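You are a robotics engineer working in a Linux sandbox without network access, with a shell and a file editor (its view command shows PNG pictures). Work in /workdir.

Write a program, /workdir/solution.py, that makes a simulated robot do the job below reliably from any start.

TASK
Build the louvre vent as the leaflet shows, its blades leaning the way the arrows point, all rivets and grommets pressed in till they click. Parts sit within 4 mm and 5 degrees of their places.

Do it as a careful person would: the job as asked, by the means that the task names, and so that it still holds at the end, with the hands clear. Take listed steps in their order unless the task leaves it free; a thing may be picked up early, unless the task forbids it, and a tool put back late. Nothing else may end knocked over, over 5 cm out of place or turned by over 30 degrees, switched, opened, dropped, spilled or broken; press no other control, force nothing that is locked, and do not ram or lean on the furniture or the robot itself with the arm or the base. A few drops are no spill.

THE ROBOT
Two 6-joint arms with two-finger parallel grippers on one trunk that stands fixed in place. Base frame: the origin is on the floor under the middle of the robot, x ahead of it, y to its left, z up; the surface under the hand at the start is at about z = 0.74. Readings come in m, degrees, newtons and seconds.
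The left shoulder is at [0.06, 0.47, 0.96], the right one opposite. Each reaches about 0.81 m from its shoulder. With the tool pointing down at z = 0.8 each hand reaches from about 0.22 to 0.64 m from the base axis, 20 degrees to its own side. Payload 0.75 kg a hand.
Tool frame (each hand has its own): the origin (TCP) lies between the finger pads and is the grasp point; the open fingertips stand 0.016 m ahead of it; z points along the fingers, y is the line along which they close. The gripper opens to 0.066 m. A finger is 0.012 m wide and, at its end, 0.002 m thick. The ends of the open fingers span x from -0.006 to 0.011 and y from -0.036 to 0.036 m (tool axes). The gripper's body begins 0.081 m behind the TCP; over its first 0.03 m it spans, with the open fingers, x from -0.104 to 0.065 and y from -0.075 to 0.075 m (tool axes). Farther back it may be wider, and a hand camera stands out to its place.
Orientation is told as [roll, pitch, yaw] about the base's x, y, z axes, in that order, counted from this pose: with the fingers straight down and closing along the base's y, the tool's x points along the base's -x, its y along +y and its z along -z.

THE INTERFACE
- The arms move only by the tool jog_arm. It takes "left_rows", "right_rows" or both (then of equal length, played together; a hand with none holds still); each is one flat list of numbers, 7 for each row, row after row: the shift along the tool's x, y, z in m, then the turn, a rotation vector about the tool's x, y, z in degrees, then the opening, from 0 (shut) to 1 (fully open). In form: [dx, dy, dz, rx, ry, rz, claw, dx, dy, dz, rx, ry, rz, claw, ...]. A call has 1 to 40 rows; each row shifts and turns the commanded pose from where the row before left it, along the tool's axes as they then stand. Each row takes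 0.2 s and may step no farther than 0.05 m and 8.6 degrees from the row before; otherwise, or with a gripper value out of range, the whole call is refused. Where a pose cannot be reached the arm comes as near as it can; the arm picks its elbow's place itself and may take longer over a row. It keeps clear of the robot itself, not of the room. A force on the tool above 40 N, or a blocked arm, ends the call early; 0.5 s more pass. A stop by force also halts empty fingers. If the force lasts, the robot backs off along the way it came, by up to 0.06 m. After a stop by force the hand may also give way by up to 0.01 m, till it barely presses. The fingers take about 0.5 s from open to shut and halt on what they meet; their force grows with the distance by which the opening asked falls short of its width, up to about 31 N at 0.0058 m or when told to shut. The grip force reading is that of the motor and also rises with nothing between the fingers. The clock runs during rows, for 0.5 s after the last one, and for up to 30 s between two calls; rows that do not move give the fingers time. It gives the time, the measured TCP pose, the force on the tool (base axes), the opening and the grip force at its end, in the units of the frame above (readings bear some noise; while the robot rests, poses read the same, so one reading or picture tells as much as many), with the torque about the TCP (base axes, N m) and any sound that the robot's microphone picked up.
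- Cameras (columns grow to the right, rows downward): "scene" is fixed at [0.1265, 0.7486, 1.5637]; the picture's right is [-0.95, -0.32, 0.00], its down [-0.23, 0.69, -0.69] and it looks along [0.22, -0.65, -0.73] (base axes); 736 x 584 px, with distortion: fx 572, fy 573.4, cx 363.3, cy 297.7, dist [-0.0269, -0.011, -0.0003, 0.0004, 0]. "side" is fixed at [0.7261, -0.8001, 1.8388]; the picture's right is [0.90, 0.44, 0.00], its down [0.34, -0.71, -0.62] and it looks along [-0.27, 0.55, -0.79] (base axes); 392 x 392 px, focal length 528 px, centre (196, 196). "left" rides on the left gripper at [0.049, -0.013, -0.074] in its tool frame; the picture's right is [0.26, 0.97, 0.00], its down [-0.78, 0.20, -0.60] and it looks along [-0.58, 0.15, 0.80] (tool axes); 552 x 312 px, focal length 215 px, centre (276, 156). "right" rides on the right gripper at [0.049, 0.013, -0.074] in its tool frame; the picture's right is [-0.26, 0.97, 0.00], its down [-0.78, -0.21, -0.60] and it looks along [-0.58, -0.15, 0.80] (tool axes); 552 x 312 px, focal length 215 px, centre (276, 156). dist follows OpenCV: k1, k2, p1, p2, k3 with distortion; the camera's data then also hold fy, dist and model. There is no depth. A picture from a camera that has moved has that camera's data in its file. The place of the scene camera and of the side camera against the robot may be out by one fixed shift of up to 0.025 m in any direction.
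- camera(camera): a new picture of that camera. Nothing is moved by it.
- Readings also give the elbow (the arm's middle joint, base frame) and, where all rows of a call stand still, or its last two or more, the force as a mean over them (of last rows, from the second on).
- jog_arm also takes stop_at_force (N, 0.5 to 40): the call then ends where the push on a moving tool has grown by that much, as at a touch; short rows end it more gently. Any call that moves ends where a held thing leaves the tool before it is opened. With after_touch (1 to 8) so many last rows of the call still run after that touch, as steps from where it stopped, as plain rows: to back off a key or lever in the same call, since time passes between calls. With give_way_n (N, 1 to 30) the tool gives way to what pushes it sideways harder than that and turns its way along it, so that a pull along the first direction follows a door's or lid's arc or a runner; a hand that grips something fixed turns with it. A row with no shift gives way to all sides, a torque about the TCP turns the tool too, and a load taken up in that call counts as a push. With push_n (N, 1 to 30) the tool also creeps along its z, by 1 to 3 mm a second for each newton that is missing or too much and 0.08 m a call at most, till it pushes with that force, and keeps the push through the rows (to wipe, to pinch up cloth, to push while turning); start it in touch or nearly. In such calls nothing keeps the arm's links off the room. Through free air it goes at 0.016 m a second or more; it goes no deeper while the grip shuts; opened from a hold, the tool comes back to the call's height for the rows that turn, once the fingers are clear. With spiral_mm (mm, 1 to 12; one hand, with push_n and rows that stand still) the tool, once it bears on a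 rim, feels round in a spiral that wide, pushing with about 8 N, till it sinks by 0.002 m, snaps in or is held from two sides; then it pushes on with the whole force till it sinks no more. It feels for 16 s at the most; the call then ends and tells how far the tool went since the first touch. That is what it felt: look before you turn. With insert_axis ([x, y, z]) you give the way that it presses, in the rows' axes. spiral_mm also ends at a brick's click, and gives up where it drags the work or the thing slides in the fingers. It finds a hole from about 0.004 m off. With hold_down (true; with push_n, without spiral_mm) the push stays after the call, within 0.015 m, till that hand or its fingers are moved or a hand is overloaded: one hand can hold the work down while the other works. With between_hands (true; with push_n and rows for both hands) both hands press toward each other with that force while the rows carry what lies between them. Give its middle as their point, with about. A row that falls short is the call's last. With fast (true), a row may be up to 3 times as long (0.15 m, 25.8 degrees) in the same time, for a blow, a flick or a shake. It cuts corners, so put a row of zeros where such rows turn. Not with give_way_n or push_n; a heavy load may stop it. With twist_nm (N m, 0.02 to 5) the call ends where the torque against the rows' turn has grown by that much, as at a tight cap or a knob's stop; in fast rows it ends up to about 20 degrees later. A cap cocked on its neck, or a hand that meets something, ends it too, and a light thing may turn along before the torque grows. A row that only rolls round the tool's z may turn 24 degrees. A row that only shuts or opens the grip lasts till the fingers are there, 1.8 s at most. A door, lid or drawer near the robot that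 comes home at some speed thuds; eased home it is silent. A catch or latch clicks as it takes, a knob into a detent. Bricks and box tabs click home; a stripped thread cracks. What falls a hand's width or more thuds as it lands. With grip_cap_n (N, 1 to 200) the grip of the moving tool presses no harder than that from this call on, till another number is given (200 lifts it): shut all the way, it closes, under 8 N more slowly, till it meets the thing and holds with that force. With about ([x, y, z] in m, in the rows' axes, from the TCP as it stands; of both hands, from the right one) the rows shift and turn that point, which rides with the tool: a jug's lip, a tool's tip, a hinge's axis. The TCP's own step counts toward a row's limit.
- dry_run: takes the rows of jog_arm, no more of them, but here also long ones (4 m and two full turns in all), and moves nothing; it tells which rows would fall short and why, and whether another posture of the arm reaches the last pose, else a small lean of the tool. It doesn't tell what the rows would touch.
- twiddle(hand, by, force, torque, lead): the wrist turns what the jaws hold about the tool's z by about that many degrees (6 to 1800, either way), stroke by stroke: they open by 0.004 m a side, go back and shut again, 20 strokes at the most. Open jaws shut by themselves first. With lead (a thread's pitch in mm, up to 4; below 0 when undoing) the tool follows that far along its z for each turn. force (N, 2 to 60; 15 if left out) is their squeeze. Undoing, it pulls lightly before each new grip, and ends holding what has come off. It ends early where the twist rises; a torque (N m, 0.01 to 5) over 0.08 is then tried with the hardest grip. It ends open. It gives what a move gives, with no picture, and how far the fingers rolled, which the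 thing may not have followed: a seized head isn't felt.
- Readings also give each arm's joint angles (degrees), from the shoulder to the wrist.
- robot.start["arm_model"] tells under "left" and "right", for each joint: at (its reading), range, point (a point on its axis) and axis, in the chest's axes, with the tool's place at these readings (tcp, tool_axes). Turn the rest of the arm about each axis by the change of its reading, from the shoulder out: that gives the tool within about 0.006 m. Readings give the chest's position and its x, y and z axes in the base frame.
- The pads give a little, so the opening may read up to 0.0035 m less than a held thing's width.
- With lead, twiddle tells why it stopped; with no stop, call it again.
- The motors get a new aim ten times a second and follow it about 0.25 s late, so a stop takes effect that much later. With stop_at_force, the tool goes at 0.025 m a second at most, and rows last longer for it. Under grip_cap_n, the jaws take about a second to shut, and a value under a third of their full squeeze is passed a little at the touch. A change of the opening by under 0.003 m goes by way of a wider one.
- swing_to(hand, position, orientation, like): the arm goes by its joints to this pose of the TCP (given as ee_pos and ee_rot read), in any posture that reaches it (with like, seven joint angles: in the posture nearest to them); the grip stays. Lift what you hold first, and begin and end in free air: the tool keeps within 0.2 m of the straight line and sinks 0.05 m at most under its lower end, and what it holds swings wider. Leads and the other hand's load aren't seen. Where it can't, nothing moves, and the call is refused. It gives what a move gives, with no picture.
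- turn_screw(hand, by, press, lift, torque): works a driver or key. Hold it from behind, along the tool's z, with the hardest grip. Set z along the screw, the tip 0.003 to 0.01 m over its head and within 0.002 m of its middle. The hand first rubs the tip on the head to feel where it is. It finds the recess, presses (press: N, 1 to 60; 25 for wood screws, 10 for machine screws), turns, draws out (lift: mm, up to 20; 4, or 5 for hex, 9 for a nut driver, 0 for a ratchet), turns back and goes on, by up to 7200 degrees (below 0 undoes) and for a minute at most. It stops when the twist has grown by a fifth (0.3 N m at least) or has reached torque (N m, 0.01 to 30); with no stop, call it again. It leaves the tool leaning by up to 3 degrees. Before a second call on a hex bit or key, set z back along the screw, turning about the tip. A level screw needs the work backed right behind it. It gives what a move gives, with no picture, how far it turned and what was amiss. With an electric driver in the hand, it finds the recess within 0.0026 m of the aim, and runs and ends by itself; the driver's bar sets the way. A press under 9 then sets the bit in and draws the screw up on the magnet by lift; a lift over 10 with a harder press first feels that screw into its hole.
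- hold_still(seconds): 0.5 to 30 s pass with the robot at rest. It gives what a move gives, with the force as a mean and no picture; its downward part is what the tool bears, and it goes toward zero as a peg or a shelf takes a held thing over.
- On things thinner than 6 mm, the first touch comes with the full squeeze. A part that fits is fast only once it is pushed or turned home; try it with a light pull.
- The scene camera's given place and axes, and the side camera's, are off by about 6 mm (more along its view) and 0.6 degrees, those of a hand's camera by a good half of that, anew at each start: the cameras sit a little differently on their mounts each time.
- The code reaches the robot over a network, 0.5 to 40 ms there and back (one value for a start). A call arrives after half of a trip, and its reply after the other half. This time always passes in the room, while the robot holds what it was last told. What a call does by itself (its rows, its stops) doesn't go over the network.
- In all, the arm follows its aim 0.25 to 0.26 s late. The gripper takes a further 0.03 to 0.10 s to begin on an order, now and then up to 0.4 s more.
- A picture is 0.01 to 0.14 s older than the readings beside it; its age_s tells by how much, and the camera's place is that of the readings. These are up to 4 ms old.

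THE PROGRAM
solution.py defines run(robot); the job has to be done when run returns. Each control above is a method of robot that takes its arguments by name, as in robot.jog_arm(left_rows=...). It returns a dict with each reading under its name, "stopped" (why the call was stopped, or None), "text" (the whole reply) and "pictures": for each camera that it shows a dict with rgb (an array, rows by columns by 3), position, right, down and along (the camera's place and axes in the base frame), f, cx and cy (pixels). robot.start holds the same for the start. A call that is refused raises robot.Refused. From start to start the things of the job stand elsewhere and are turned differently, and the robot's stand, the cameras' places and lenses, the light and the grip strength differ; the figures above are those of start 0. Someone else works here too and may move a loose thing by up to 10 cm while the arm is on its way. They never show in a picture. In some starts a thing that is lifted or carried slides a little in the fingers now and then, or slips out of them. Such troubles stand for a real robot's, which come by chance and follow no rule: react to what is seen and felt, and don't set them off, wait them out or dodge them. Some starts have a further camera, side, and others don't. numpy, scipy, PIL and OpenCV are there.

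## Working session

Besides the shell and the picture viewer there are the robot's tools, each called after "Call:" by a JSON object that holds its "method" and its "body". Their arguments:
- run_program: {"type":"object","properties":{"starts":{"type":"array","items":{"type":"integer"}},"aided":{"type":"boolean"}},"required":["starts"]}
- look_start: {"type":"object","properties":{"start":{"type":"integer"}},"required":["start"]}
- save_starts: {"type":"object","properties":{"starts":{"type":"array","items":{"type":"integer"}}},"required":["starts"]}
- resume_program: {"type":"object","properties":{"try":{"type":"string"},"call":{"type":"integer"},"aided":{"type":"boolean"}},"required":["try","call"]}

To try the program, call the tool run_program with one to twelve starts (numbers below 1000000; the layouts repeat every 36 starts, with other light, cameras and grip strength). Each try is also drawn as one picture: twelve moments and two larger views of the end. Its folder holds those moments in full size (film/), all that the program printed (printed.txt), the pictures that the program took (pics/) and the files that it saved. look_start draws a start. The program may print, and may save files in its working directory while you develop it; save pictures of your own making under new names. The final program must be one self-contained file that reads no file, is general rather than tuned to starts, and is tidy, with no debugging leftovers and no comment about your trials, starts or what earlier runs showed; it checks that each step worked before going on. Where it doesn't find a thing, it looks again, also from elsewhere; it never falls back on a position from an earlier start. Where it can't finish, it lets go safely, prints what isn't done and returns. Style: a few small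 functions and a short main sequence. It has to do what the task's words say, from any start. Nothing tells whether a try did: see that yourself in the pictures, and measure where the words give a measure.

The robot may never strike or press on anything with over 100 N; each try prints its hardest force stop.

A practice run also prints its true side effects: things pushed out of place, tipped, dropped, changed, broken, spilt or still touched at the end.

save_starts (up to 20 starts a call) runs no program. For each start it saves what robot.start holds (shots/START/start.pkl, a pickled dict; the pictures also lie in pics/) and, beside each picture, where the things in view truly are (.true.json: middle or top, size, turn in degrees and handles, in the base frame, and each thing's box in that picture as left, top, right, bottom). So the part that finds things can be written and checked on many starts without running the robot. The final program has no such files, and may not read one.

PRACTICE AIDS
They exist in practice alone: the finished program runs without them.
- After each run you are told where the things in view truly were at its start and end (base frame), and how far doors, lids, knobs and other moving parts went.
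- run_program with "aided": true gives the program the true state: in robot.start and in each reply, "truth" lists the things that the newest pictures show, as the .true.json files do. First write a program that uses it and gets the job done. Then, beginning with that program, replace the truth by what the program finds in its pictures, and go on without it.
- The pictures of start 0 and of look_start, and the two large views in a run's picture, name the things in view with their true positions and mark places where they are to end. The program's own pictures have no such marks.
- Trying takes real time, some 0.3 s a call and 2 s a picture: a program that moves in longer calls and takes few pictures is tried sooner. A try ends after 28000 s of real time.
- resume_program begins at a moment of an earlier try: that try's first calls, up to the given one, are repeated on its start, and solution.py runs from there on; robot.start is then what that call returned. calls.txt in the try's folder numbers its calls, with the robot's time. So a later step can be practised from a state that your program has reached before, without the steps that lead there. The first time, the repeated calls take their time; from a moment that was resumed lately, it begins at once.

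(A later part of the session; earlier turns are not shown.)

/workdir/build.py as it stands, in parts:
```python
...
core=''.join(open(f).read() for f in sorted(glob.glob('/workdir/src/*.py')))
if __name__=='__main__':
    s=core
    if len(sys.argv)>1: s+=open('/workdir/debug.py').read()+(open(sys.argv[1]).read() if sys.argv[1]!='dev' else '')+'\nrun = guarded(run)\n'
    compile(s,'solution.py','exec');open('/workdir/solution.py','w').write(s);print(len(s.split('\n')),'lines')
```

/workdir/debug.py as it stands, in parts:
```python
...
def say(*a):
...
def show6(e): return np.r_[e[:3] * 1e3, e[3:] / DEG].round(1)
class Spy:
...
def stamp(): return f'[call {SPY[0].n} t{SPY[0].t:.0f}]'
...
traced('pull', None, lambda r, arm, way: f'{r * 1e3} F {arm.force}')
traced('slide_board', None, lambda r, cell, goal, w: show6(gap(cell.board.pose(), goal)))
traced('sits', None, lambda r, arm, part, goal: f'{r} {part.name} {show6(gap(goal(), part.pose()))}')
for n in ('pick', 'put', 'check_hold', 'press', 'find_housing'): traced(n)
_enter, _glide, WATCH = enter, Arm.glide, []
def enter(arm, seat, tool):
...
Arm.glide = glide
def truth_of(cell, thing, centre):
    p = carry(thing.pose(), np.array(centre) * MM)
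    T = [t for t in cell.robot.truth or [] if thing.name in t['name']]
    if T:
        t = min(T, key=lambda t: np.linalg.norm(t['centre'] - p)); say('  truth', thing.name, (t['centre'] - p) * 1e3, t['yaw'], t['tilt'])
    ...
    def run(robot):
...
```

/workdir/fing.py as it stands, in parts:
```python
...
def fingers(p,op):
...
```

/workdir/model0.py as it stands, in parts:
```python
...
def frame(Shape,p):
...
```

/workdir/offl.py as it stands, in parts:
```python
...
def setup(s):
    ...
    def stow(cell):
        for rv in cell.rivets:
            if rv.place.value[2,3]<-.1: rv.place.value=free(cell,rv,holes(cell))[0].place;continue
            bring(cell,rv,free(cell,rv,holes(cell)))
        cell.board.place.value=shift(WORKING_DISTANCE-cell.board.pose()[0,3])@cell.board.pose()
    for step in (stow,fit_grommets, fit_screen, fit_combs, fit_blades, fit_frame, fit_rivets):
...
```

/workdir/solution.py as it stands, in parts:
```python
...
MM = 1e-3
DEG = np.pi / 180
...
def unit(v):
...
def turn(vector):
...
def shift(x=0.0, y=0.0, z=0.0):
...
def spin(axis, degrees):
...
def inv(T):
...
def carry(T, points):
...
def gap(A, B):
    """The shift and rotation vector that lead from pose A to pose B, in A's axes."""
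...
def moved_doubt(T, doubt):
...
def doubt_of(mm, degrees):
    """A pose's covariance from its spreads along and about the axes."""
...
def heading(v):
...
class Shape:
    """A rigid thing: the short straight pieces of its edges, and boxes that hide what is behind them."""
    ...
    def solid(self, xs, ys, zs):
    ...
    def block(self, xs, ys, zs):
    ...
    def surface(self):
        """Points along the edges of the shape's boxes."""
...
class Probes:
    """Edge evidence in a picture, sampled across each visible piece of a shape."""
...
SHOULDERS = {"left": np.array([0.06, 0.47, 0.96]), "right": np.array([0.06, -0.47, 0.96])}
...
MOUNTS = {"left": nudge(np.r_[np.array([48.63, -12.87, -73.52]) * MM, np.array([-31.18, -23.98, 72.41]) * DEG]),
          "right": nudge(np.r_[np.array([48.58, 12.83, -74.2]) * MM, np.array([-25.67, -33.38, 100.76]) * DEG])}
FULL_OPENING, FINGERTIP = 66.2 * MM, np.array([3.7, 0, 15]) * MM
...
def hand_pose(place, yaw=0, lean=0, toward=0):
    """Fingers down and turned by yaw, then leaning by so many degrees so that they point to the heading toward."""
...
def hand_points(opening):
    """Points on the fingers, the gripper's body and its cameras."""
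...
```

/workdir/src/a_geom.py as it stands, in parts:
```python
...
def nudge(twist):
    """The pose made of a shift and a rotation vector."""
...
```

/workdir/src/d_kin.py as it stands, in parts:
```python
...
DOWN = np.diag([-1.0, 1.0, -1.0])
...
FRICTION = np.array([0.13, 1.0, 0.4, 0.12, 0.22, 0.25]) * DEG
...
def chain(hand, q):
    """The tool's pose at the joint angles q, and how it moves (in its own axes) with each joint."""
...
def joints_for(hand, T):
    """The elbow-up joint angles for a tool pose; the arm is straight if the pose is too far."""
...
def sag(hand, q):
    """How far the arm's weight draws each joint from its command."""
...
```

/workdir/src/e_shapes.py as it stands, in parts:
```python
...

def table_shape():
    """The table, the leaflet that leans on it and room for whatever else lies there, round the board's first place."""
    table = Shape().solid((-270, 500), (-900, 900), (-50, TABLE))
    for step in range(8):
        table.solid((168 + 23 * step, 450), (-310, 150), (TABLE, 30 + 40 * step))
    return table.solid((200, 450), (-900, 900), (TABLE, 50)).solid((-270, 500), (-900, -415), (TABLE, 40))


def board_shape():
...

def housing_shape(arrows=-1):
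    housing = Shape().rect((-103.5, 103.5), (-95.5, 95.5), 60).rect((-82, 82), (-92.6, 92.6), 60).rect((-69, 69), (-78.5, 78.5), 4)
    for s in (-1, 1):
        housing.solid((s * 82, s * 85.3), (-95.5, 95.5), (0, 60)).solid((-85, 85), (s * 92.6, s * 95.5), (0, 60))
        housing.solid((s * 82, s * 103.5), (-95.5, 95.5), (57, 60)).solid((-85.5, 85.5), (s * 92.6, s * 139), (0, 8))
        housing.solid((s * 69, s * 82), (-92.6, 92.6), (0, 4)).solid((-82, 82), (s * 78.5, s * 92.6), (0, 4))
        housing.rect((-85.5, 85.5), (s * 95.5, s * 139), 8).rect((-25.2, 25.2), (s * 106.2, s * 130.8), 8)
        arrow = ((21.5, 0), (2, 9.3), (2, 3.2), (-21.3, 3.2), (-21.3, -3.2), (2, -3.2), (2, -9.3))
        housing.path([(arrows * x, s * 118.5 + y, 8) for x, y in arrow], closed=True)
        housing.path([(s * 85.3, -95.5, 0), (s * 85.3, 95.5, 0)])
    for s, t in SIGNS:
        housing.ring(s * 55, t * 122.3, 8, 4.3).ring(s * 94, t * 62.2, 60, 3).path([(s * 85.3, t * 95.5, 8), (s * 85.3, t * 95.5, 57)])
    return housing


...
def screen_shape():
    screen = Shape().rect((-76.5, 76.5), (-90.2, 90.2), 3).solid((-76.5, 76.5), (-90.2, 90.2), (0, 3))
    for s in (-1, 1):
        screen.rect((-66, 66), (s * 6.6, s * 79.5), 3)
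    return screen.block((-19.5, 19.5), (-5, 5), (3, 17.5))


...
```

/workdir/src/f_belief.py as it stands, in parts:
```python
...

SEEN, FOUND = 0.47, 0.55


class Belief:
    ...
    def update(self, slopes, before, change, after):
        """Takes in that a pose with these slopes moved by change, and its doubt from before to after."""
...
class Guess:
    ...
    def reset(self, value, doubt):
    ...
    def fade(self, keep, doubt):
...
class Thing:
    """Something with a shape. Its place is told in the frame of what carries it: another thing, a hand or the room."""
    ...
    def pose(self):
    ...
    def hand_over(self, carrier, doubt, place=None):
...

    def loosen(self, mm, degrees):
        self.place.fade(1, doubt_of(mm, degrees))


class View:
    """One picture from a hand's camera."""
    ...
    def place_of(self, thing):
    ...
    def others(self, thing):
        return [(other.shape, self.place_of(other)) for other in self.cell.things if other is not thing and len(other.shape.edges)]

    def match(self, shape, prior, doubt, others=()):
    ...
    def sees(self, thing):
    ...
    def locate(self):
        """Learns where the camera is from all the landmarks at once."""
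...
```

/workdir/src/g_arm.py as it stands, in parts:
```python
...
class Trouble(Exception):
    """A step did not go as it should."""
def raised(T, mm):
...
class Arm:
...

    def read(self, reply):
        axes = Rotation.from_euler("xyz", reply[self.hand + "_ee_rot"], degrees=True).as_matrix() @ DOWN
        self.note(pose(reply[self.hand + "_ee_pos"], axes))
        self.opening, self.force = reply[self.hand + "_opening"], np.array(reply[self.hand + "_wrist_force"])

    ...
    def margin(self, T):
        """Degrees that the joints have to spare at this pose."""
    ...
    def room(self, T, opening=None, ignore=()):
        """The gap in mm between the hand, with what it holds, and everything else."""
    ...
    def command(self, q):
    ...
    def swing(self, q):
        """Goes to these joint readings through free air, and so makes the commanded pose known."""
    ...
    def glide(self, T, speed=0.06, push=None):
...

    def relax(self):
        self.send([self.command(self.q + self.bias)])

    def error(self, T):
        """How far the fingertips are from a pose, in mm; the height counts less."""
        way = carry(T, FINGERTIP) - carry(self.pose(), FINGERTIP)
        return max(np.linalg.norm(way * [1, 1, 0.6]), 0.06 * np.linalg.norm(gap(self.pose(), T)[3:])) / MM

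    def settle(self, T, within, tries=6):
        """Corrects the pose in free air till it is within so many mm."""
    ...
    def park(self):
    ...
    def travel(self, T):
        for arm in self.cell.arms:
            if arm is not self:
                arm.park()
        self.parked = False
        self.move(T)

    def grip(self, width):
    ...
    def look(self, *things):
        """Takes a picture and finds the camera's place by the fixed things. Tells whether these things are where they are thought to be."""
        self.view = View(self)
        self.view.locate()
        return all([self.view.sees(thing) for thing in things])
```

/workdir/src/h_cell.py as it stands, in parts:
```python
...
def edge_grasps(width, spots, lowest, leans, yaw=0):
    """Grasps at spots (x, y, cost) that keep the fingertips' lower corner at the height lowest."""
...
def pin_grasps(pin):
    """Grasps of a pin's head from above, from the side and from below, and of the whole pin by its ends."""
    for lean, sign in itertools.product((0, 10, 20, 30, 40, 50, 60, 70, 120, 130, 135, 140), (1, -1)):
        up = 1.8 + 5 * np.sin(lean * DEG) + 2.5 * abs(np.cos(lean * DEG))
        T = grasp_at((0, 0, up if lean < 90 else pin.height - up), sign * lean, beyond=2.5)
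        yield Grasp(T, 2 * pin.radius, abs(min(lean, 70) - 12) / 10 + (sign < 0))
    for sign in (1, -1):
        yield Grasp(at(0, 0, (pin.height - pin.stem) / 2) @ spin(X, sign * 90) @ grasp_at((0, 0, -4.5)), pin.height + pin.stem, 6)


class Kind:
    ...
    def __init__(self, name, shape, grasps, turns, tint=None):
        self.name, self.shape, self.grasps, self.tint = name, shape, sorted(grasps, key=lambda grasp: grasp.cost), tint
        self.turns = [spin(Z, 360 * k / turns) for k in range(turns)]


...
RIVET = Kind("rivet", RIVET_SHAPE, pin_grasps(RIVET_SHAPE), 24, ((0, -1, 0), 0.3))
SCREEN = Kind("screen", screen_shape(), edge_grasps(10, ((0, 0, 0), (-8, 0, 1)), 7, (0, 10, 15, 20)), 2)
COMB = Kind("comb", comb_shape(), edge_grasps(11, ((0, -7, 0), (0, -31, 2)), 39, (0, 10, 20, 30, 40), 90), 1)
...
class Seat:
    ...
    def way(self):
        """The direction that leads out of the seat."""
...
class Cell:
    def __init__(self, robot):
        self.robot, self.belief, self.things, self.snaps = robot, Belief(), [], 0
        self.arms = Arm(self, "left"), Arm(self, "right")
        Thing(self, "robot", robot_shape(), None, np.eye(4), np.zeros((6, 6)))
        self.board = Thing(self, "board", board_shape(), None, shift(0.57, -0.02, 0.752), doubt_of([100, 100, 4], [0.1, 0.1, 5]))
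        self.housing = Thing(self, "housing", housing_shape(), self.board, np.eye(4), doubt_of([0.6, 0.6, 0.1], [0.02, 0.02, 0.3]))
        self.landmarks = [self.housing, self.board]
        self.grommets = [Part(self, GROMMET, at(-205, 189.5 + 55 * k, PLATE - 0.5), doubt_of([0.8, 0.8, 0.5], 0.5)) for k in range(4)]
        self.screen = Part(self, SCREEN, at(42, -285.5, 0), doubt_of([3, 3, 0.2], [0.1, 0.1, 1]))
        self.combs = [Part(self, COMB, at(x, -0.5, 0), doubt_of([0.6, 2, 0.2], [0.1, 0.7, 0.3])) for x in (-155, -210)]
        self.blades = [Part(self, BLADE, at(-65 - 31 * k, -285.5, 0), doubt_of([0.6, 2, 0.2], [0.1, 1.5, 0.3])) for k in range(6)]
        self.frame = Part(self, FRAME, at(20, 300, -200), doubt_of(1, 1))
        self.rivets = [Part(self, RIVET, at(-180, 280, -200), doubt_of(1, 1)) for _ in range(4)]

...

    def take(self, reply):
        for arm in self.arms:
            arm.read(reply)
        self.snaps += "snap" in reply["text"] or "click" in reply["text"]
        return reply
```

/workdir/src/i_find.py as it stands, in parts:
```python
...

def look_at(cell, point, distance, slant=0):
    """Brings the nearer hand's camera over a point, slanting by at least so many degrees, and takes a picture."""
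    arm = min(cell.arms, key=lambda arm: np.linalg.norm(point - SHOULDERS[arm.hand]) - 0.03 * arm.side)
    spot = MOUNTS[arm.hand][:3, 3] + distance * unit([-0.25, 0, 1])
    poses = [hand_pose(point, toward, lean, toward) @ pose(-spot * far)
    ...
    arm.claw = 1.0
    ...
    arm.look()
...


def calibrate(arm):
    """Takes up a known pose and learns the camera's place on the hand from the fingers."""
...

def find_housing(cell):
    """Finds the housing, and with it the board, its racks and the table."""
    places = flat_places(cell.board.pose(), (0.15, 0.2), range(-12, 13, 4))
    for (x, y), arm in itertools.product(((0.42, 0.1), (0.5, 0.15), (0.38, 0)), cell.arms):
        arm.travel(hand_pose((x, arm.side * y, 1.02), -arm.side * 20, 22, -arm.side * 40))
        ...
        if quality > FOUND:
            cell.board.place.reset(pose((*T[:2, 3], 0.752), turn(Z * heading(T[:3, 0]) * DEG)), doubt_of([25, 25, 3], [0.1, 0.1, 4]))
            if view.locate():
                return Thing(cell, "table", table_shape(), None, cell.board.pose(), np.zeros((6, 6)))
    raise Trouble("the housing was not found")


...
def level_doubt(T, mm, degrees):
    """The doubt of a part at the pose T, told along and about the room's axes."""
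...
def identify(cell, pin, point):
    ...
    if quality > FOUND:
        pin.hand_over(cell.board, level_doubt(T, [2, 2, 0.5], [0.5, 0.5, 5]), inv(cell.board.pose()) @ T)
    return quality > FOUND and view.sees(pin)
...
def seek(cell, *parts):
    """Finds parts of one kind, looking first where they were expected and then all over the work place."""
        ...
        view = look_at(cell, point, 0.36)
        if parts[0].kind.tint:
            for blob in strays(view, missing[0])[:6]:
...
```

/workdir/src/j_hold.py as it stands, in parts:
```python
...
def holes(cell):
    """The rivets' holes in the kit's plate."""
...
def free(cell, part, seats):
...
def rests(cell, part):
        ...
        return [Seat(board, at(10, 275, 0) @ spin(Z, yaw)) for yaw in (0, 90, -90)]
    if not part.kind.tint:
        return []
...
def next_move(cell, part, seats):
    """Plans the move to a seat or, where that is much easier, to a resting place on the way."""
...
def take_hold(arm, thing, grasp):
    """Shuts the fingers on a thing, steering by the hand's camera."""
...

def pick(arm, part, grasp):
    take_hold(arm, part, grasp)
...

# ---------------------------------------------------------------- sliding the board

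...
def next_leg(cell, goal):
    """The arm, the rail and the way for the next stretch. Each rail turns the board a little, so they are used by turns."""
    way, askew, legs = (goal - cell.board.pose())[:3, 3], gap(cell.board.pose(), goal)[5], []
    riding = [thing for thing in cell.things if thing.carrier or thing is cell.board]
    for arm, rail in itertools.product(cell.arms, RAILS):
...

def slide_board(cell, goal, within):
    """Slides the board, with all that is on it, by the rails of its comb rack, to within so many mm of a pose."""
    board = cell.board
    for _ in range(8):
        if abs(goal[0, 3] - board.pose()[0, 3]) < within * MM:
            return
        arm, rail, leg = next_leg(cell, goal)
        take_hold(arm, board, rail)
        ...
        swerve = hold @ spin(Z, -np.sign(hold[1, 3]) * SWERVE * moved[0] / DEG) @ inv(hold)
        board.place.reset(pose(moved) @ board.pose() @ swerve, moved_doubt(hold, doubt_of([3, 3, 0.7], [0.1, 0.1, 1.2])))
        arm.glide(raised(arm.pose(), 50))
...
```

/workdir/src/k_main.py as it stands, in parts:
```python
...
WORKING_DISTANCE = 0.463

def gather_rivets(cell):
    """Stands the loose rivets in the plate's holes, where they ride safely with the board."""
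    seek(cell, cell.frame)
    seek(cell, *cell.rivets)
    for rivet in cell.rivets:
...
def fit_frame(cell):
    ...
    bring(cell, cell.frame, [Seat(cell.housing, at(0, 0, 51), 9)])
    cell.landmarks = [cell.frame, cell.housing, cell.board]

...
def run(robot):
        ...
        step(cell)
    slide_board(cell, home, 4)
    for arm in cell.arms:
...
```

```bash
cd /workdir; cp -r src tmp/src_011; python3 - <<'E'
import re
def sub(f,a,b,c=1):
    s=open('src/'+f).read();assert a in s,(f,a);open('src/'+f,'w').write(s.replace(a,b) if c==0 else s.replace(a,b,c))
sub('e_shapes.py','screen.block((-19.5, 19.5), (-5, 5), (3, 17.5))','screen.block((-19.5, 19.5), (-5.6, 5.6), (3, 17.5))')
sub('e_shapes.py','''def table_shape():''','''def hand_shape():
    """A nearly shut hand with its cameras and its wrist, in the tool's frame."""
    hand = Shape().solid((-8, 12), (-15, 15), (15, -5)).solid((-16, 17), (-27, 27), (-5, -25)).solid((-25, 30), (-46, 46), (-25, -63))
    hand.solid((-20, 20), (-75, 75), (-63, -85)).solid((20, 65), (-25, 25), (-63, -85))
    return hand.solid((-104, -20), (-25, 25), (-85, -125)).solid((-35, 35), (-40, 40), (-85, -235))


def table_shape():''')
sub('e_shapes.py','def housing_shape(arrows=-1):\n','def housing_shape():\n    """With its arrows pointing to -x."""\n')
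sub('e_shapes.py','(arrows * x, s * 118.5 + y, 8)','(-x, s * 118.5 + y, 8)')
sub('f_belief.py','''        return [(other.shape, self.place_of(other)) for other in self.cell.things if other is not thing and len(other.shape.edges)]
''','''        things = [other for other in self.cell.things if other is not thing and len(other.shape.edges)]
        return [(other.shape, self.place_of(other)) for other in things] + [(HAND_SHAPE, inv(self.arm.eye()) @ self.arm.other().pose())]

    def odds(self, thing, turned):
        """Log odds of the picture's edges if the thing were turned so."""
        probes = Probes(self.image, self.blocked, thing.shape, self.place_of(thing) @ turned, self.others(thing), 4)
        return probes.weight @ probes.evidence[:, 6:11].max(1) if probes.count else 0
''')
sub('f_belief.py','SEEN, FOUND = 0.47, 0.55\n','SEEN, FOUND = 0.47, 0.55\nHAND_SHAPE = hand_shape()\n')
sub('f_belief.py','''    def loosen(self, mm, degrees):
        self.place.fade(1, doubt_of(mm, degrees))''','''    def loosen(self, mm, degrees, about=np.eye(4)):
        self.place.fade(1, moved_doubt(about, doubt_of(mm, degrees)))''')
sub('g_arm.py','''    def read(self, reply):''','''    def other(self):
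        return self.cell.arms[self.hand == "left"]

    def read(self, reply):''')
sub('g_arm.py','''    def relax(self):''','''    def feel(self, way, force):
        """Has the robot feel round for a hole, and press on along the way with this force (N)."""
        reply = self.cell.take(self.cell.robot.jog_arm(**{self.hand + "_rows": [0] * 6 + [self.claw]}, push_n=force, spiral_mm=3,
                                                       insert_axis=(way @ self.pose()[:3, :3]).tolist()))
        self.aim, self.adrift = self.command(self.q + self.bias), True

    def relax(self):''')
sub('g_arm.py','0.06 * np.linalg.norm(gap(self.pose(), T)[3:])','0.07 * np.linalg.norm(gap(self.pose(), T)[3:])')
sub('g_arm.py','''        for arm in self.cell.arms:
            if arm is not self:
                arm.park()
        self.parked = False''','''        self.other().park()
        self.parked = False''')
sub('h_cell.py','up = 1.8 + 5','up = 2.6 + 5')
sub('h_cell.py','edge_grasps(10, ((0, 0, 0), (-8, 0, 1))','edge_grasps(12, ((0, 0, 0), (-8, 0, 1))')
sub('h_cell.py','''        self.board = Thing(self, "board", board_shape(), None, shift(0.57, -0.02, 0.752), doubt_of([100, 100, 4], [0.1, 0.1, 5]))
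''','''        self.table = Thing(self, "table", table_shape(), None, shift(0.57, -0.02, 0.752), doubt_of([100, 100, 4], [0.1, 0.1, 5]))
        self.board = Thing(self, "board", board_shape(), self.table, np.eye(4), np.zeros((6, 6)))
''')
sub('h_cell.py','''        self.name, self.shape, self.grasps, self.tint = name, shape, sorted(grasps, key=lambda grasp: grasp.cost), tint
''','''        self.name, self.shape, self.grasps, self.tint = name, shape, sorted(grasps, key=lambda grasp: grasp.cost), tint
        self.is_pin = tint is not None
''')
sub('i_find.py',open('src/i_find.py').read().split('def look_at')[1].split('def calibrate')[0].join(['def look_at','']),'''def viewpoints(arm, point, distance, slants, headings):
    """Poses of the hand from which its camera sees a point between the open fingers, at these slants and facing these ways."""
    camera = MOUNTS[arm.hand][:3, 3]
    spot = camera + distance * unit(FINGERTIP + 0.02 * Z - camera)
    return [hand_pose(point, toward, slant - 22, toward) @ pose(-spot * far) for far in (1, 1.3) for slant in slants for toward in headings]


def look_at(cell, point, distance, slant=7):
    """Brings the nearer hand's camera over a point, slanting by at least so many degrees, and takes a picture."""
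    arm = min(cell.arms, key=lambda arm: np.linalg.norm(point - SHOULDERS[arm.hand]) - 0.03 * arm.side)
    poses = viewpoints(arm, point, distance, range(slant, 75, 7), (0, heading(point - SHOULDERS[arm.hand])))
    arm.claw = 1.0
    arm.travel(max(poses, key=lambda T: min(arm.margin(T), arm.room(T, FULL_OPENING) - 15, 5)))
    arm.look()
    return arm.view


def watch(arm, point):
    """Brings a hand's camera to look in from its own side while the other hand works at a point."""
    def ease(T):
        apart = HAND_SHAPE.distance(carry(inv(arm.other().pose()) @ T, hand_points(FULL_OPENING))) / MM
        return min(arm.margin(T), arm.room(T, FULL_OPENING) - 25, apart - 50, 5)

    arm.claw, arm.parked = 1.0, False
    arm.move(max(viewpoints(arm, point, 0.28, (50, 57, 64, 43), -arm.side * np.array([70, 55, 85, 40])), key=ease))


''')
sub('i_find.py','''            cell.board.place.reset(pose((*T[:2, 3], 0.752), turn(Z * heading(T[:3, 0]) * DEG)), doubt_of([25, 25, 3], [0.1, 0.1, 4]))
            if view.locate():
                return Thing(cell, "table", table_shape(), None, cell.board.pose(), np.zeros((6, 6)))
    raise Trouble("the housing was not found")
''','''            cell.table.place.reset(pose((*T[:2, 3], 0.752), turn(Z * heading(T[:3, 0]) * DEG)), doubt_of([25, 25, 3], [0.1, 0.1, 4]))
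            if view.locate():
                return
    raise Trouble("the housing was not found")


def orient(cell, thing, mark):
    """Tells which way round a thing lies that looks alike after half a turn, but for a mark at this place (mm) on it."""
    odds = 0
    for side, distance in ((1, 0.2), (-1, 0.2), (1, 0.15), (-1, 0.15)):
        view = look_at(cell, carry(thing.pose(), np.array(mark) * [side, side, 1] * MM), distance, 25)
        odds += view.sees(thing) * (view.odds(thing, np.eye(4)) - view.odds(thing, spin(Z, 180)))
        if abs(odds) > 8:
            break
    if odds < 0:
        thing.place.reset(thing.place.value @ spin(Z, 180), doubt_of([1, 1, 0.5], [0.2, 0.2, 0.4]))
''')
sub('i_find.py','''        pin.hand_over(cell.board, level_doubt(T, [2, 2, 0.5], [0.5, 0.5, 5]), inv(cell.board.pose()) @ T)''','''        ground = cell.board if cell.board.shape.distance(carry(inv(cell.board.pose()), [T[:3, 3] * [1, 1, 0] + Z * 0.747])) < 0 else cell.table
        pin.hand_over(ground, level_doubt(T, [2, 2, 0.5], [0.5, 0.5, 5]), inv(ground.pose()) @ T)''')
sub('i_find.py','if parts[0].kind.tint:','if parts[0].kind.is_pin:')
sub('j_hold.py','if not part.kind.tint:','if not part.kind.is_pin:')
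s=open('src/j_hold.py').read()
a=s.index('def pick(');b=s.index('# ---------------------------------------------------------------- sliding')
s=s[:a]+'''def grips(arm, grasp):
    return abs(arm.opening / MM - grasp.width + 1) < min(2.5, grasp.width / 3)


def pick(arm, part, grasp):
    take_hold(arm, part, grasp)
    if not grips(arm, grasp):
        raise Trouble(f"the {part.name} was not gripped")
    place = inv(arm.pose()) @ part.pose()
    part.hand_over(arm, moved_doubt(inv(place) @ pose(FINGERTIP), doubt_of([1, 0.8, 1], [1.5, 1.5, 1])), place)
    arm.held = part
    arm.glide(raised(arm.pose(), 20), 0.04)


def observe(move, slid=1):
    """Looks, with both hands' cameras if the other one watches, at the seat and at the part, which may have slid in the fingers.

    Tells whether each of them was seen."""
    arm, part, carrier = move.arm, move.arm.held, move.seat.carrier
    part.loosen(slid * np.array([0.5, 0.05, 0.5]), slid * np.array([0.3, 1, 0.15]), inv(part.place.value) @ pose(FINGERTIP))
    eyes = [arm] if arm.other().parked else [arm, arm.other()]
    seat_seen = any([eye.look(carrier) for eye in eyes])
    return seat_seen, any([eye.view.sees(part) for eye in reversed(eyes)])


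def check_hold(move):
    for slid in (1, 6):
        seat_seen, part_seen = observe(move, slid)
        if part_seen and (seat_seen or not move.seat.depth):
            return
        for arm in () if seat_seen else move.arm.cell.arms:
            arm.flex.fade(1, doubt_of(5, 1))
    raise Trouble(f"the {move.arm.held.name} is not seen " + ("at its place" if part_seen else "in the hand"))


def tool_for(move, out):
    """The hand's pose that holds the part so many mm out of its seat."""
    return move.seat.pose(out) @ move.turn @ inv(move.arm.held.place.value)


def lag(move, out):
    """By how many mm the held part's hindmost corner has fallen behind."""
    part = move.arm.held
    points = part.shape.surface()
    return ((carry(part.pose(), points) - carry(move.seat.pose(out) @ move.turn, points)) @ move.seat.way()).max() / MM


def descend(move, aside):
    """Lowers the held part step by step, while a large one is watched for catching on a rim. Tells whether it got there."""
    arm, seat = move.arm, move.seat
    for out in sorted({max(seat.depth - step, seat.early) for step in (6, 15, 35, 60)}, reverse=True):
        arm.glide(aside @ tool_for(move, out), 0.02, push=np.zeros(3))
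        if not arm.other().parked:
            observe(move, 1.5)
        if lag(move, out) > 3.2:
            return False
    return True


def enter(move):
    """Lines the held part up and lowers it in. A pin that lands on the rim feels for its hole; other parts are lifted and tried again."""
    arm, seat = move.arm, move.seat
    for offset in ((0, 0), (0, 0), (0.8, 0), (-0.8, 0), (0, 0.8), (0, -0.8)):
        aside = pose(seat.pose()[:3, :2] @ offset * MM)
        arm.settle(tool_for(move, seat.depth + 4), 2)
        check_hold(move)
        arm.settle(aside @ tool_for(move, seat.depth + 3), 0.8)
        if descend(move, aside):
            return
        if arm.held.kind.is_pin:
            arm.relax()
            arm.feel(-seat.way(), 10)
            if lag(move, 0) < 3.2:
                return
        arm.glide(tool_for(move, seat.depth + 4), 0.03)
        if arm.adrift:
            arm.move(tool_for(move, seat.depth + 22))
    raise Trouble(f"the {arm.held.name} does not go in")


def press(arm, T, snaps, forces):
    """Pushes down at a pose, harder and harder, till a pin is heard to snap."""
    for force in forces:
        if arm.cell.snaps == snaps:
            arm.glide(T, push=-Z * force)
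    arm.relax()


def release(arm, grasp, way):
    """Opens the fingers a little and draws them back along a way."""
    arm.grip(grasp.width + 5)
    arm.held = None
    arm.glide(pose(way * 25 * MM) @ arm.pose())


def thumb(arm, T, pin, snaps):
    """Presses a pin home with the shut fingertips. The hand held it at the pose T."""
    top = pin.shape.height - 2.6
    arm.grip(0)
    arm.settle(raised(T, top + 4), 1.2)
    press(arm, raised(T, top - 1), snaps, (5, 12, 20, 28))
    arm.glide(raised(arm.pose(), 20))


def sits(move, part):
    eyes = [move.arm] if move.arm.other().parked else [move.arm.other(), move.arm]
    for eye in eyes:
        eye.look(part.carrier)
    seen, miss = any([eye.view.sees(part) for eye in eyes]), gap(move.seat.pose() @ move.turn, part.pose())
    return seen and np.linalg.norm(miss[:3]) < 3 * MM and np.linalg.norm(miss[3:]) < 3.5 * DEG


def put(move):
    arm, seat, part, cell, snaps = move.arm, move.seat, move.arm.held, move.arm.cell, move.arm.cell.snaps
    arm.travel(tool_for(move, seat.depth + 22))
    if seat.depth and not part.kind.is_pin:
        watch(arm.other(), seat.pose(seat.depth)[:3, 3])
    check_hold(move)
    enter(move)
    last = tool_for(move, 0)
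    press(arm, last, snaps, (5, 10, 16) if seat.snaps else ())
    part.hand_over(seat.carrier, doubt_of([1, 1, 1 + seat.early / 4], [1, 1, 0.7]), seat.place @ move.turn)
    cell.jolt()
    release(arm, move.grasp, seat.way())
    if seat.snaps and cell.snaps == snaps:
        thumb(arm, last, part, snaps)
        if cell.snaps == snaps:
            raise Trouble(f"the {part.name} does not click")
    arm.claw = (move.grasp.width + 25) * MM / FULL_OPENING
    arm.glide(raised(arm.pose(), 15))
    if not sits(move, part) and not seat.snaps:
        raise Trouble(f"the {part.name} does not sit in its place")


def bring(cell, part, seats):
    """Brings a part to one of the seats, by way of resting places if need be."""
    for _ in range(4):
        move = next_move(cell, part, seats)
        pick(move.arm, part, move.grasp)
        put(move)
        if move.seat in seats:
            return
    raise Trouble(f"the {part.name} could not be brought to its place")


'''+s[b:]
s=s.replace('''board.place.reset(pose(moved) @ board.pose() @ swerve, moved_doubt(hold, doubt_of([3, 3, 0.7], [0.1, 0.1, 1.2])))''','''board.place.value = inv(cell.table.pose()) @ pose(moved) @ board.pose() @ swerve
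        board.loosen([2.5, 2.5, 0.1], [0.02, 0.02, 1.2], hold)''')
s=s.replace('''riding = [thing for thing in cell.things if thing.carrier or thing is cell.board]''','''riding = [thing for thing in cell.things if thing is cell.board or thing.carrier not in (None, cell.table)]''')
s=s.replace('''def slide_board(cell, goal, within):
    """Slides the board, with all that is on it, by the rails of its comb rack, to within so many mm of a pose."""
    board = cell.board
    for _ in range(8):
        if abs(goal[0, 3] - board.pose()[0, 3]) < within * MM:
            return
        arm, rail, leg = next_leg(cell, goal)''','''def slide_board(cell, goal, within):
    """Slides the board, with all that is on it, by the rails of its comb rack, to within so many mm of the pose goal()."""
    board = cell.board
    for _ in range(8):
        if abs(goal()[0, 3] - board.pose()[0, 3]) < within * MM:
            return
        arm, rail, leg = next_leg(cell, goal())''')
open('src/j_hold.py','w').write(s)
sub('h_cell.py','''    def take(self, reply):''','''    def jolt(self):
        """Allows for the little that fitting a part may have shifted the loose landmarks."""
        for thing in self.landmarks:
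            thing.loosen([0.3, 0.3, 0.02], [0.01, 0.01, 0.1])

    def take(self, reply):''')
sub('g_arm.py','''        self.view.locate()
''','''        self.view.locate()
        for landmark in self.cell.landmarks[2:]:
            landmark in things or self.view.sees(landmark)
''')
sub('k_main.py','''    seek(cell, cell.frame)
    seek''','''    seek''')
sub('k_main.py','''    cell.landmarks = [cell.frame, cell.housing, cell.board]''','''    cell.landmarks[2:] = [cell.frame]''')
sub('k_main.py','''    find_housing(cell)
    home = cell.board.pose()
    gather_rivets(cell)
    slide_board(cell, shift(min(WORKING_DISTANCE - home[0, 3], 0)) @ home, 9)''','''    survey(cell)
    gather_rivets(cell)
    draw_board_near(cell)''')
sub('k_main.py','slide_board(cell, home, 4)','slide_board(cell, cell.table.pose, 8)')
sub('k_main.py','''def gather_rivets''','''def survey(cell):
    find_housing(cell)
    orient(cell, cell.housing, (0, 118, 8))
    seek(cell, cell.frame)
    orient(cell, cell.frame, (82, 0, 20))


def draw_board_near(cell):
    slide_board(cell, lambda: shift(min(WORKING_DISTANCE - cell.table.pose()[0, 3], 0)) @ cell.table.pose(), 9)


def gather_rivets''')
s=open('debug.py').read()
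s=s.replace("lambda r, cell, goal, w: show6(gap(cell.board.pose(), goal)))","lambda r, cell, goal, w: f'{show6(gap(cell.board.pose(), goal()))} board {cell.board.pose()[:3,3]*1e3} {heading(cell.board.pose()[:3,0]):.1f}')")
s=s.replace("lambda r, arm, part, goal: f'{r} {part.name} {show6(gap(goal(), part.pose()))}')","lambda r, move, part: f'{r} {part.name} {show6(gap(move.seat.pose() @ move.turn, part.pose()))}')\ntraced('orient', None, lambda r, cell, thing, mark: f'{thing.name} {heading(thing.pose()[:3,0]):.0f}')\ntraced('thumb', lambda *a: '')")
a=s.index('_enter, _glide');b=s.index('def truth_of')
s=s[:a]+'''_lag, _descend, _feel, _odds, MOVE = lag, descend, Arm.feel, View.odds, []
def miss_of(move, out): return show6(gap(move.seat.pose(out) @ move.turn, move.arm.held.pose()) ) if not move.arm.held.kind.is_pin else show6(gap(move.seat.pose(out), move.arm.held.pose() @ inv(move.turn)))
def lag(move, out):
    r = _lag(move, out); say(f'  at {out:.0f} lag {r:.1f}', miss_of(move, out), 'F', move.arm.force); return r
def descend(move, aside):
    say('  lined', stamp(), miss_of(move, move.seat.depth + 3)); return _descend(move, aside)
def odds(self, thing, turned):
    r = _odds(self, thing, turned); say(f'    odds {r:.1f}'); return r
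View.odds = odds
'''+s[b:]
open('debug.py','w').write(s)
E
cat > body.py <<'E'
_sits = sits
def sits(move, part):
    _sits(move, part); return True
_bring = bring
def bring(cell, part, seats):
    try: _bring(cell, part, seats)
    except Trouble as e:
        say('FAILED', part.name, e); cell.fails += 1
        for arm in cell.arms:
            if arm.held:
                arm.relax(); arm.grip(arm.opening / MM + 8); arm.held.hand_over(cell.board, doubt_of(3,3)); arm.held=None
            if not arm.parked: arm.grip(arm.opening / MM + 4); arm.glide(raised(arm.pose(),40))
        if cell.fails > 2: raise
Cell.fails = 0
E
python3 build.py body.py; sed -i 's/B=pose(\[\*cb\[.centre.\]\[:2\],.752\],turn(Z\*cb\[.yaw.\]\*DEG))@at(155,0,0);cell.board.place.value=B/B=pose([*cb["centre"][:2],.752],turn(Z*cb["yaw"]*DEG))@at(155,0,0);cell.table.place.value=B/; /Thing(cell,.table./d; s/cell.board.place.value=shift(WORKING_DISTANCE-cell.board.pose()\[0,3\])@cell.board.pose()/cell.board.place.value=shift(WORKING_DISTANCE-cell.board.pose()[0,3])/' offl.py; export OMP_NUM_THREADS=1 OPENBLAS_NUM_THREADS=1; python3 offl.py 0 4; python3 -m pyflakes solution.py 2>/dev/null | head
```

```text
1467 lines
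0 rL10>10m12 rL10>10m17 rL10>10m10 | gL20>20m12 gR10>10m11 gL20>20m12 gR10>10m18 gL10>10m12 gL10>10m12 | sR20>20m2 | cR10>10m20 cL10>10m10 | bR10>37m21 bR10>37m23 bR10>37m21 bR10>37m13 bR10>37m16 bR10>37m13 | fL10>10m18 | rL50>50m9 rL10>10m12 rL20>20m14 rL10>10m13 | 10s
4 rL10>10m12 rL10>10m11 rL10>10m22 | gL10>10m13 gR20>20m12 gL10>10m12 gR10>10m21 gL10>10m12 gL10>10m12 | sR10>10m12 sL10>10m15 | cR10>10m9 cL10>10m12 | bR10>37m11 bR10>37m14 bR10>37m16 bR20>41m12 bR10>37m12 bR10>37m12 | fL15>15m20 | rL30>30m9 rL10>10m11 rL10>10m13 rL10>10m12 | 13s
```

```bash
cd /workdir; ls runs | tail -5; wc -l solution.py; tail -22 solution.py; cat src/k_main.py
```

```text
010_start7
011_start15
011_start34
011_start35
011_start4
1466 solution.py
        try: main(spy)
        except Exception: say(traceback.format_exc()[-900:]); print(traceback.format_exc()[-200:])
        open('log.txt', 'w').write('\n'.join(TXT) + '\n')
        pickle.dump(({k: v for k, v in robot.start.items() if k != 'pictures'}, LOG, FITS), open('log.pkl', 'wb'))
        print('calls', spy.n, 'pics', NP[0], 'sim', spy.t, 'cpu', round(time.process_time() - t0))
    return run
_sits = sits
def sits(move, part):
    _sits(move, part); return True
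_bring = bring
def bring(cell, part, seats):
    try: _bring(cell, part, seats)
    except Trouble as e:
        say('FAILED', part.name, e); cell.fails += 1
        for arm in cell.arms:
            if arm.held:
                arm.relax(); arm.grip(arm.opening / MM + 8); arm.held.hand_over(cell.board, doubt_of(3,3)); arm.held=None
            if not arm.parked: arm.grip(arm.opening / MM + 4); arm.glide(raised(arm.pose(),40))
        if cell.fails > 2: raise
Cell.fails = 0

run = guarded(run)


# ---------------------------------------------------------------- the job

WORKING_DISTANCE = 0.463


def survey(cell):
    find_housing(cell)
    orient(cell, cell.housing, (0, 118, 8))
    seek(cell, cell.frame)
    orient(cell, cell.frame, (82, 0, 20))


def draw_board_near(cell):
    slide_board(cell, lambda: shift(min(WORKING_DISTANCE - cell.table.pose()[0, 3], 0)) @ cell.table.pose(), 9)


def gather_rivets(cell):
    """Stands the loose rivets in the plate's holes, where they ride safely with the board."""
    seek(cell, *cell.rivets)
    for rivet in cell.rivets:
        bring(cell, rivet, free(cell, rivet, holes(cell)))


def fit_grommets(cell):
    for grommet, (x, y) in zip(cell.grommets, ((1, -1), (-1, -1), (1, 1), (-1, 1))):
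        bring(cell, grommet, [Seat(cell.housing, at(x * 55, y * 122.3, 8), GROMMET_SHAPE.stem, snaps=True)])


def fit_screen(cell):
    bring(cell, cell.screen, [Seat(cell.housing, at(0, 0, 4), 56, 1)])


def fit_combs(cell):
    for comb, side in zip(cell.combs, (-1, 1)):
        bring(cell, comb, [Seat(cell.housing, at(0, side * 86.5, 7) @ spin(Z, -90), 53, 16)])
        cell.landmarks.append(comb)


def fit_blades(cell):
    for blade, slot in zip(cell.blades, (2, 1, 0, 5, 4, 3)):
        right, left = [comb.place.value[:3, 3] for comb in cell.combs]
        between = shift((left + right)[0] / 2) @ spin(Z, heading(left - right) - 90)
        bring(cell, blade, [Seat(cell.housing, between @ at(-49.5 + 24 * slot, 0, 25.5) @ spin(Y, -SLOT_LEAN), 36, 10)])


def fit_frame(cell):
    cell.frame.loosen([4, 4, 1], [1, 1, 2])
    bring(cell, cell.frame, [Seat(cell.housing, at(0, 0, 51), 9)])
    cell.landmarks[2:] = [cell.frame]


def fit_rivets(cell):
    rivets = sorted(cell.rivets, key=lambda rivet: rivet.pose()[1, 3])
    for rivet, (x, y) in zip(rivets, ((1, -1), (-1, -1), (1, 1), (-1, 1))):
        bring(cell, rivet, [Seat(cell.frame, at(x * 94, y * 62.2, 12), RIVET_SHAPE.stem, snaps=True)])


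def run(robot):
    cell = Cell(robot)
    for arm in cell.arms:
        calibrate(arm)
    survey(cell)
    gather_rivets(cell)
    draw_board_near(cell)
    for step in (fit_grommets, fit_screen, fit_combs, fit_blades, fit_frame, fit_rivets):
        step(cell)
    slide_board(cell, cell.table.pose, 8)
    for arm in cell.arms:
        arm.park()
```

```bash
cd /workdir; cat > fake.py <<'E'
# offline stand-in: ideal arms, perfect sight. Checks code paths, clearances, reach and time.
src=open('offl.py').read();exec(src[:src.index('OUT=[]')])
class Fake:
    Refused=RuntimeError
    def __init__(s,start):
        s.start=start;s.t=0;s.n=0;s.cmd={};s.open={'left':.066,'right':.066};s.low=[];s.cell=None
        s.T={h:pose(start[h+'_ee_pos'],Rotation.from_euler('xyz',start[h+'_ee_rot'],degrees=True).as_matrix()@DOWN) for h in s.open}
    def reply(s,text=''):
        r={'stopped':None,'text':text}
        for h,T in s.T.items(): r.update({h+'_ee_pos':T[:3,3],h+'_ee_rot':Rotation.from_matrix(T[:3,:3]@DOWN).as_euler('xyz',degrees=True),h+'_opening':s.open[h],h+'_wrist_force':[0,0,0]})
        return r
    def go(s,h):
        q=joints_for(h,s.cmd[h]);q=q+sag(h,q+sag(h,q));p=joints_for(h,s.T[h]);s.T[h]=chain(h,np.clip(p,q-FRICTION,q+FRICTION))[0]
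    def swing_to(s,hand,position,orientation,like):
        s.cmd[hand]=pose(position,Rotation.from_euler('xyz',orientation,degrees=True).as_matrix()@DOWN);s.go(hand);s.t+=1.5;return s.reply()
    def jog_arm(s,**k):
        h='left' if 'left_rows' in k else 'right';s.n+=1;s.t+=.5;o='left' if h=='right' else 'right'
        for row in np.reshape(k[h+'_rows'],(-1,7)):
            s.cmd[h]=s.cmd[h]@nudge(np.r_[row[:3],row[3:6]*DEG]);s.go(h);s.open[h]=row[6]*FULL_OPENING;s.t+=.2
            s.low.append((HAND_SHAPE.distance(carry(inv(s.T[o])@s.T[h],hand_points(.06))),s.n))
        return s.reply()
class View:
    def __init__(s,arm): s.arm=arm;s.cell=arm.cell;PIC[0]+=1
    def locate(s): return True
    def sees(s,t): return True
    def odds(s,t,T): return 10*T[0,0]
PIC=[0]
def calibrate(arm): arm.swing(joints_for(arm.hand, hand_pose((0.36, arm.side * 0.17, 1.04), 0, 15)))
def find_housing(cell): pass
def seek(cell,*parts):
    for p in parts:
        if p.place.value[2,3]<-.1: p.place.value=free(cell,p,holes(cell))[0].place
def grips(arm,g): return True
def lag(m,o): return 0
_press=press
def press(arm,T,snaps,forces): _press(arm,T,snaps,forces[:1]);arm.cell.snaps+=bool(forces)
_watch=watch
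def watch(arm,point):
    _watch(arm,point);e=arm.eye();d=point-e[:3,3];W.append(f'{arm.hand[0]}{np.linalg.norm(d)*100:.0f}/{np.arccos(-unit(d)[2])/DEG:.0f}/{heading(d):.0f}')
if __name__=='__main__':
  for s in map(int,sys.argv[1:]):
    cell=setup(s);f=Fake(cell.robot.start);cell.robot=f;Cell_=Cell;Cell=lambda r:cell;W=[];PIC[0]=0;t0=time.time()
    try: run(f)
    except Trouble as e: print('TROUBLE',e)
    Cell=Cell_;print(s,f'sim {f.t:.0f} calls {f.n} pics {PIC[0]} nearest hands {min(f.low)[0]*1e3:.0f}@{min(f.low)[1]} cpu {time.time()-t0:.0f}',' '.join(W),flush=True)
E
export OMP_NUM_THREADS=1 OPENBLAS_NUM_THREADS=1; (python3 fake.py 4 7 > tmp/f1.txt 2>&1 &) ; python3 fake.py 34 6 2>&1 | tail; sleep 5; tail tmp/f1.txt
```

```text
34 sim 891 calls 406 pics 223 nearest hands 29@304 cpu 67 l28/58/-63 l28/58/-78 l28/58/-78 l34/50/-77 l28/58/-78 l28/58/-78 l34/50/-77 l34/50/-77 l28/58/-78 r28/51/62
TROUBLE the board does not slide
6 sim 1082 calls 510 pics 244 nearest hands 32@327 cpu 53 l28/58/-63 l28/58/-63 r28/58/63 l28/58/-78 l28/58/-78 l28/58/-78 l28/58/-78 l28/58/-78 l28/58/-78 r28/51/62
4 sim 985 calls 446 pics 236 nearest hands 34@212 cpu 59 r28/58/63 l28/58/-63 r28/58/78 l28/58/-78 l28/58/-78 l28/58/-78 l28/51/-77 l28/58/-78 l28/58/-78 r28/51/62
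TROUBLE the board does not slide
7 sim 1011 calls 474 pics 241 nearest hands 30@305 cpu 52 l28/58/-78 l28/58/-63 r28/58/63 l28/58/-78 l28/58/-78 l28/58/-78 l28/58/-78 l28/58/-78 l28/58/-78 r28/51/62
```

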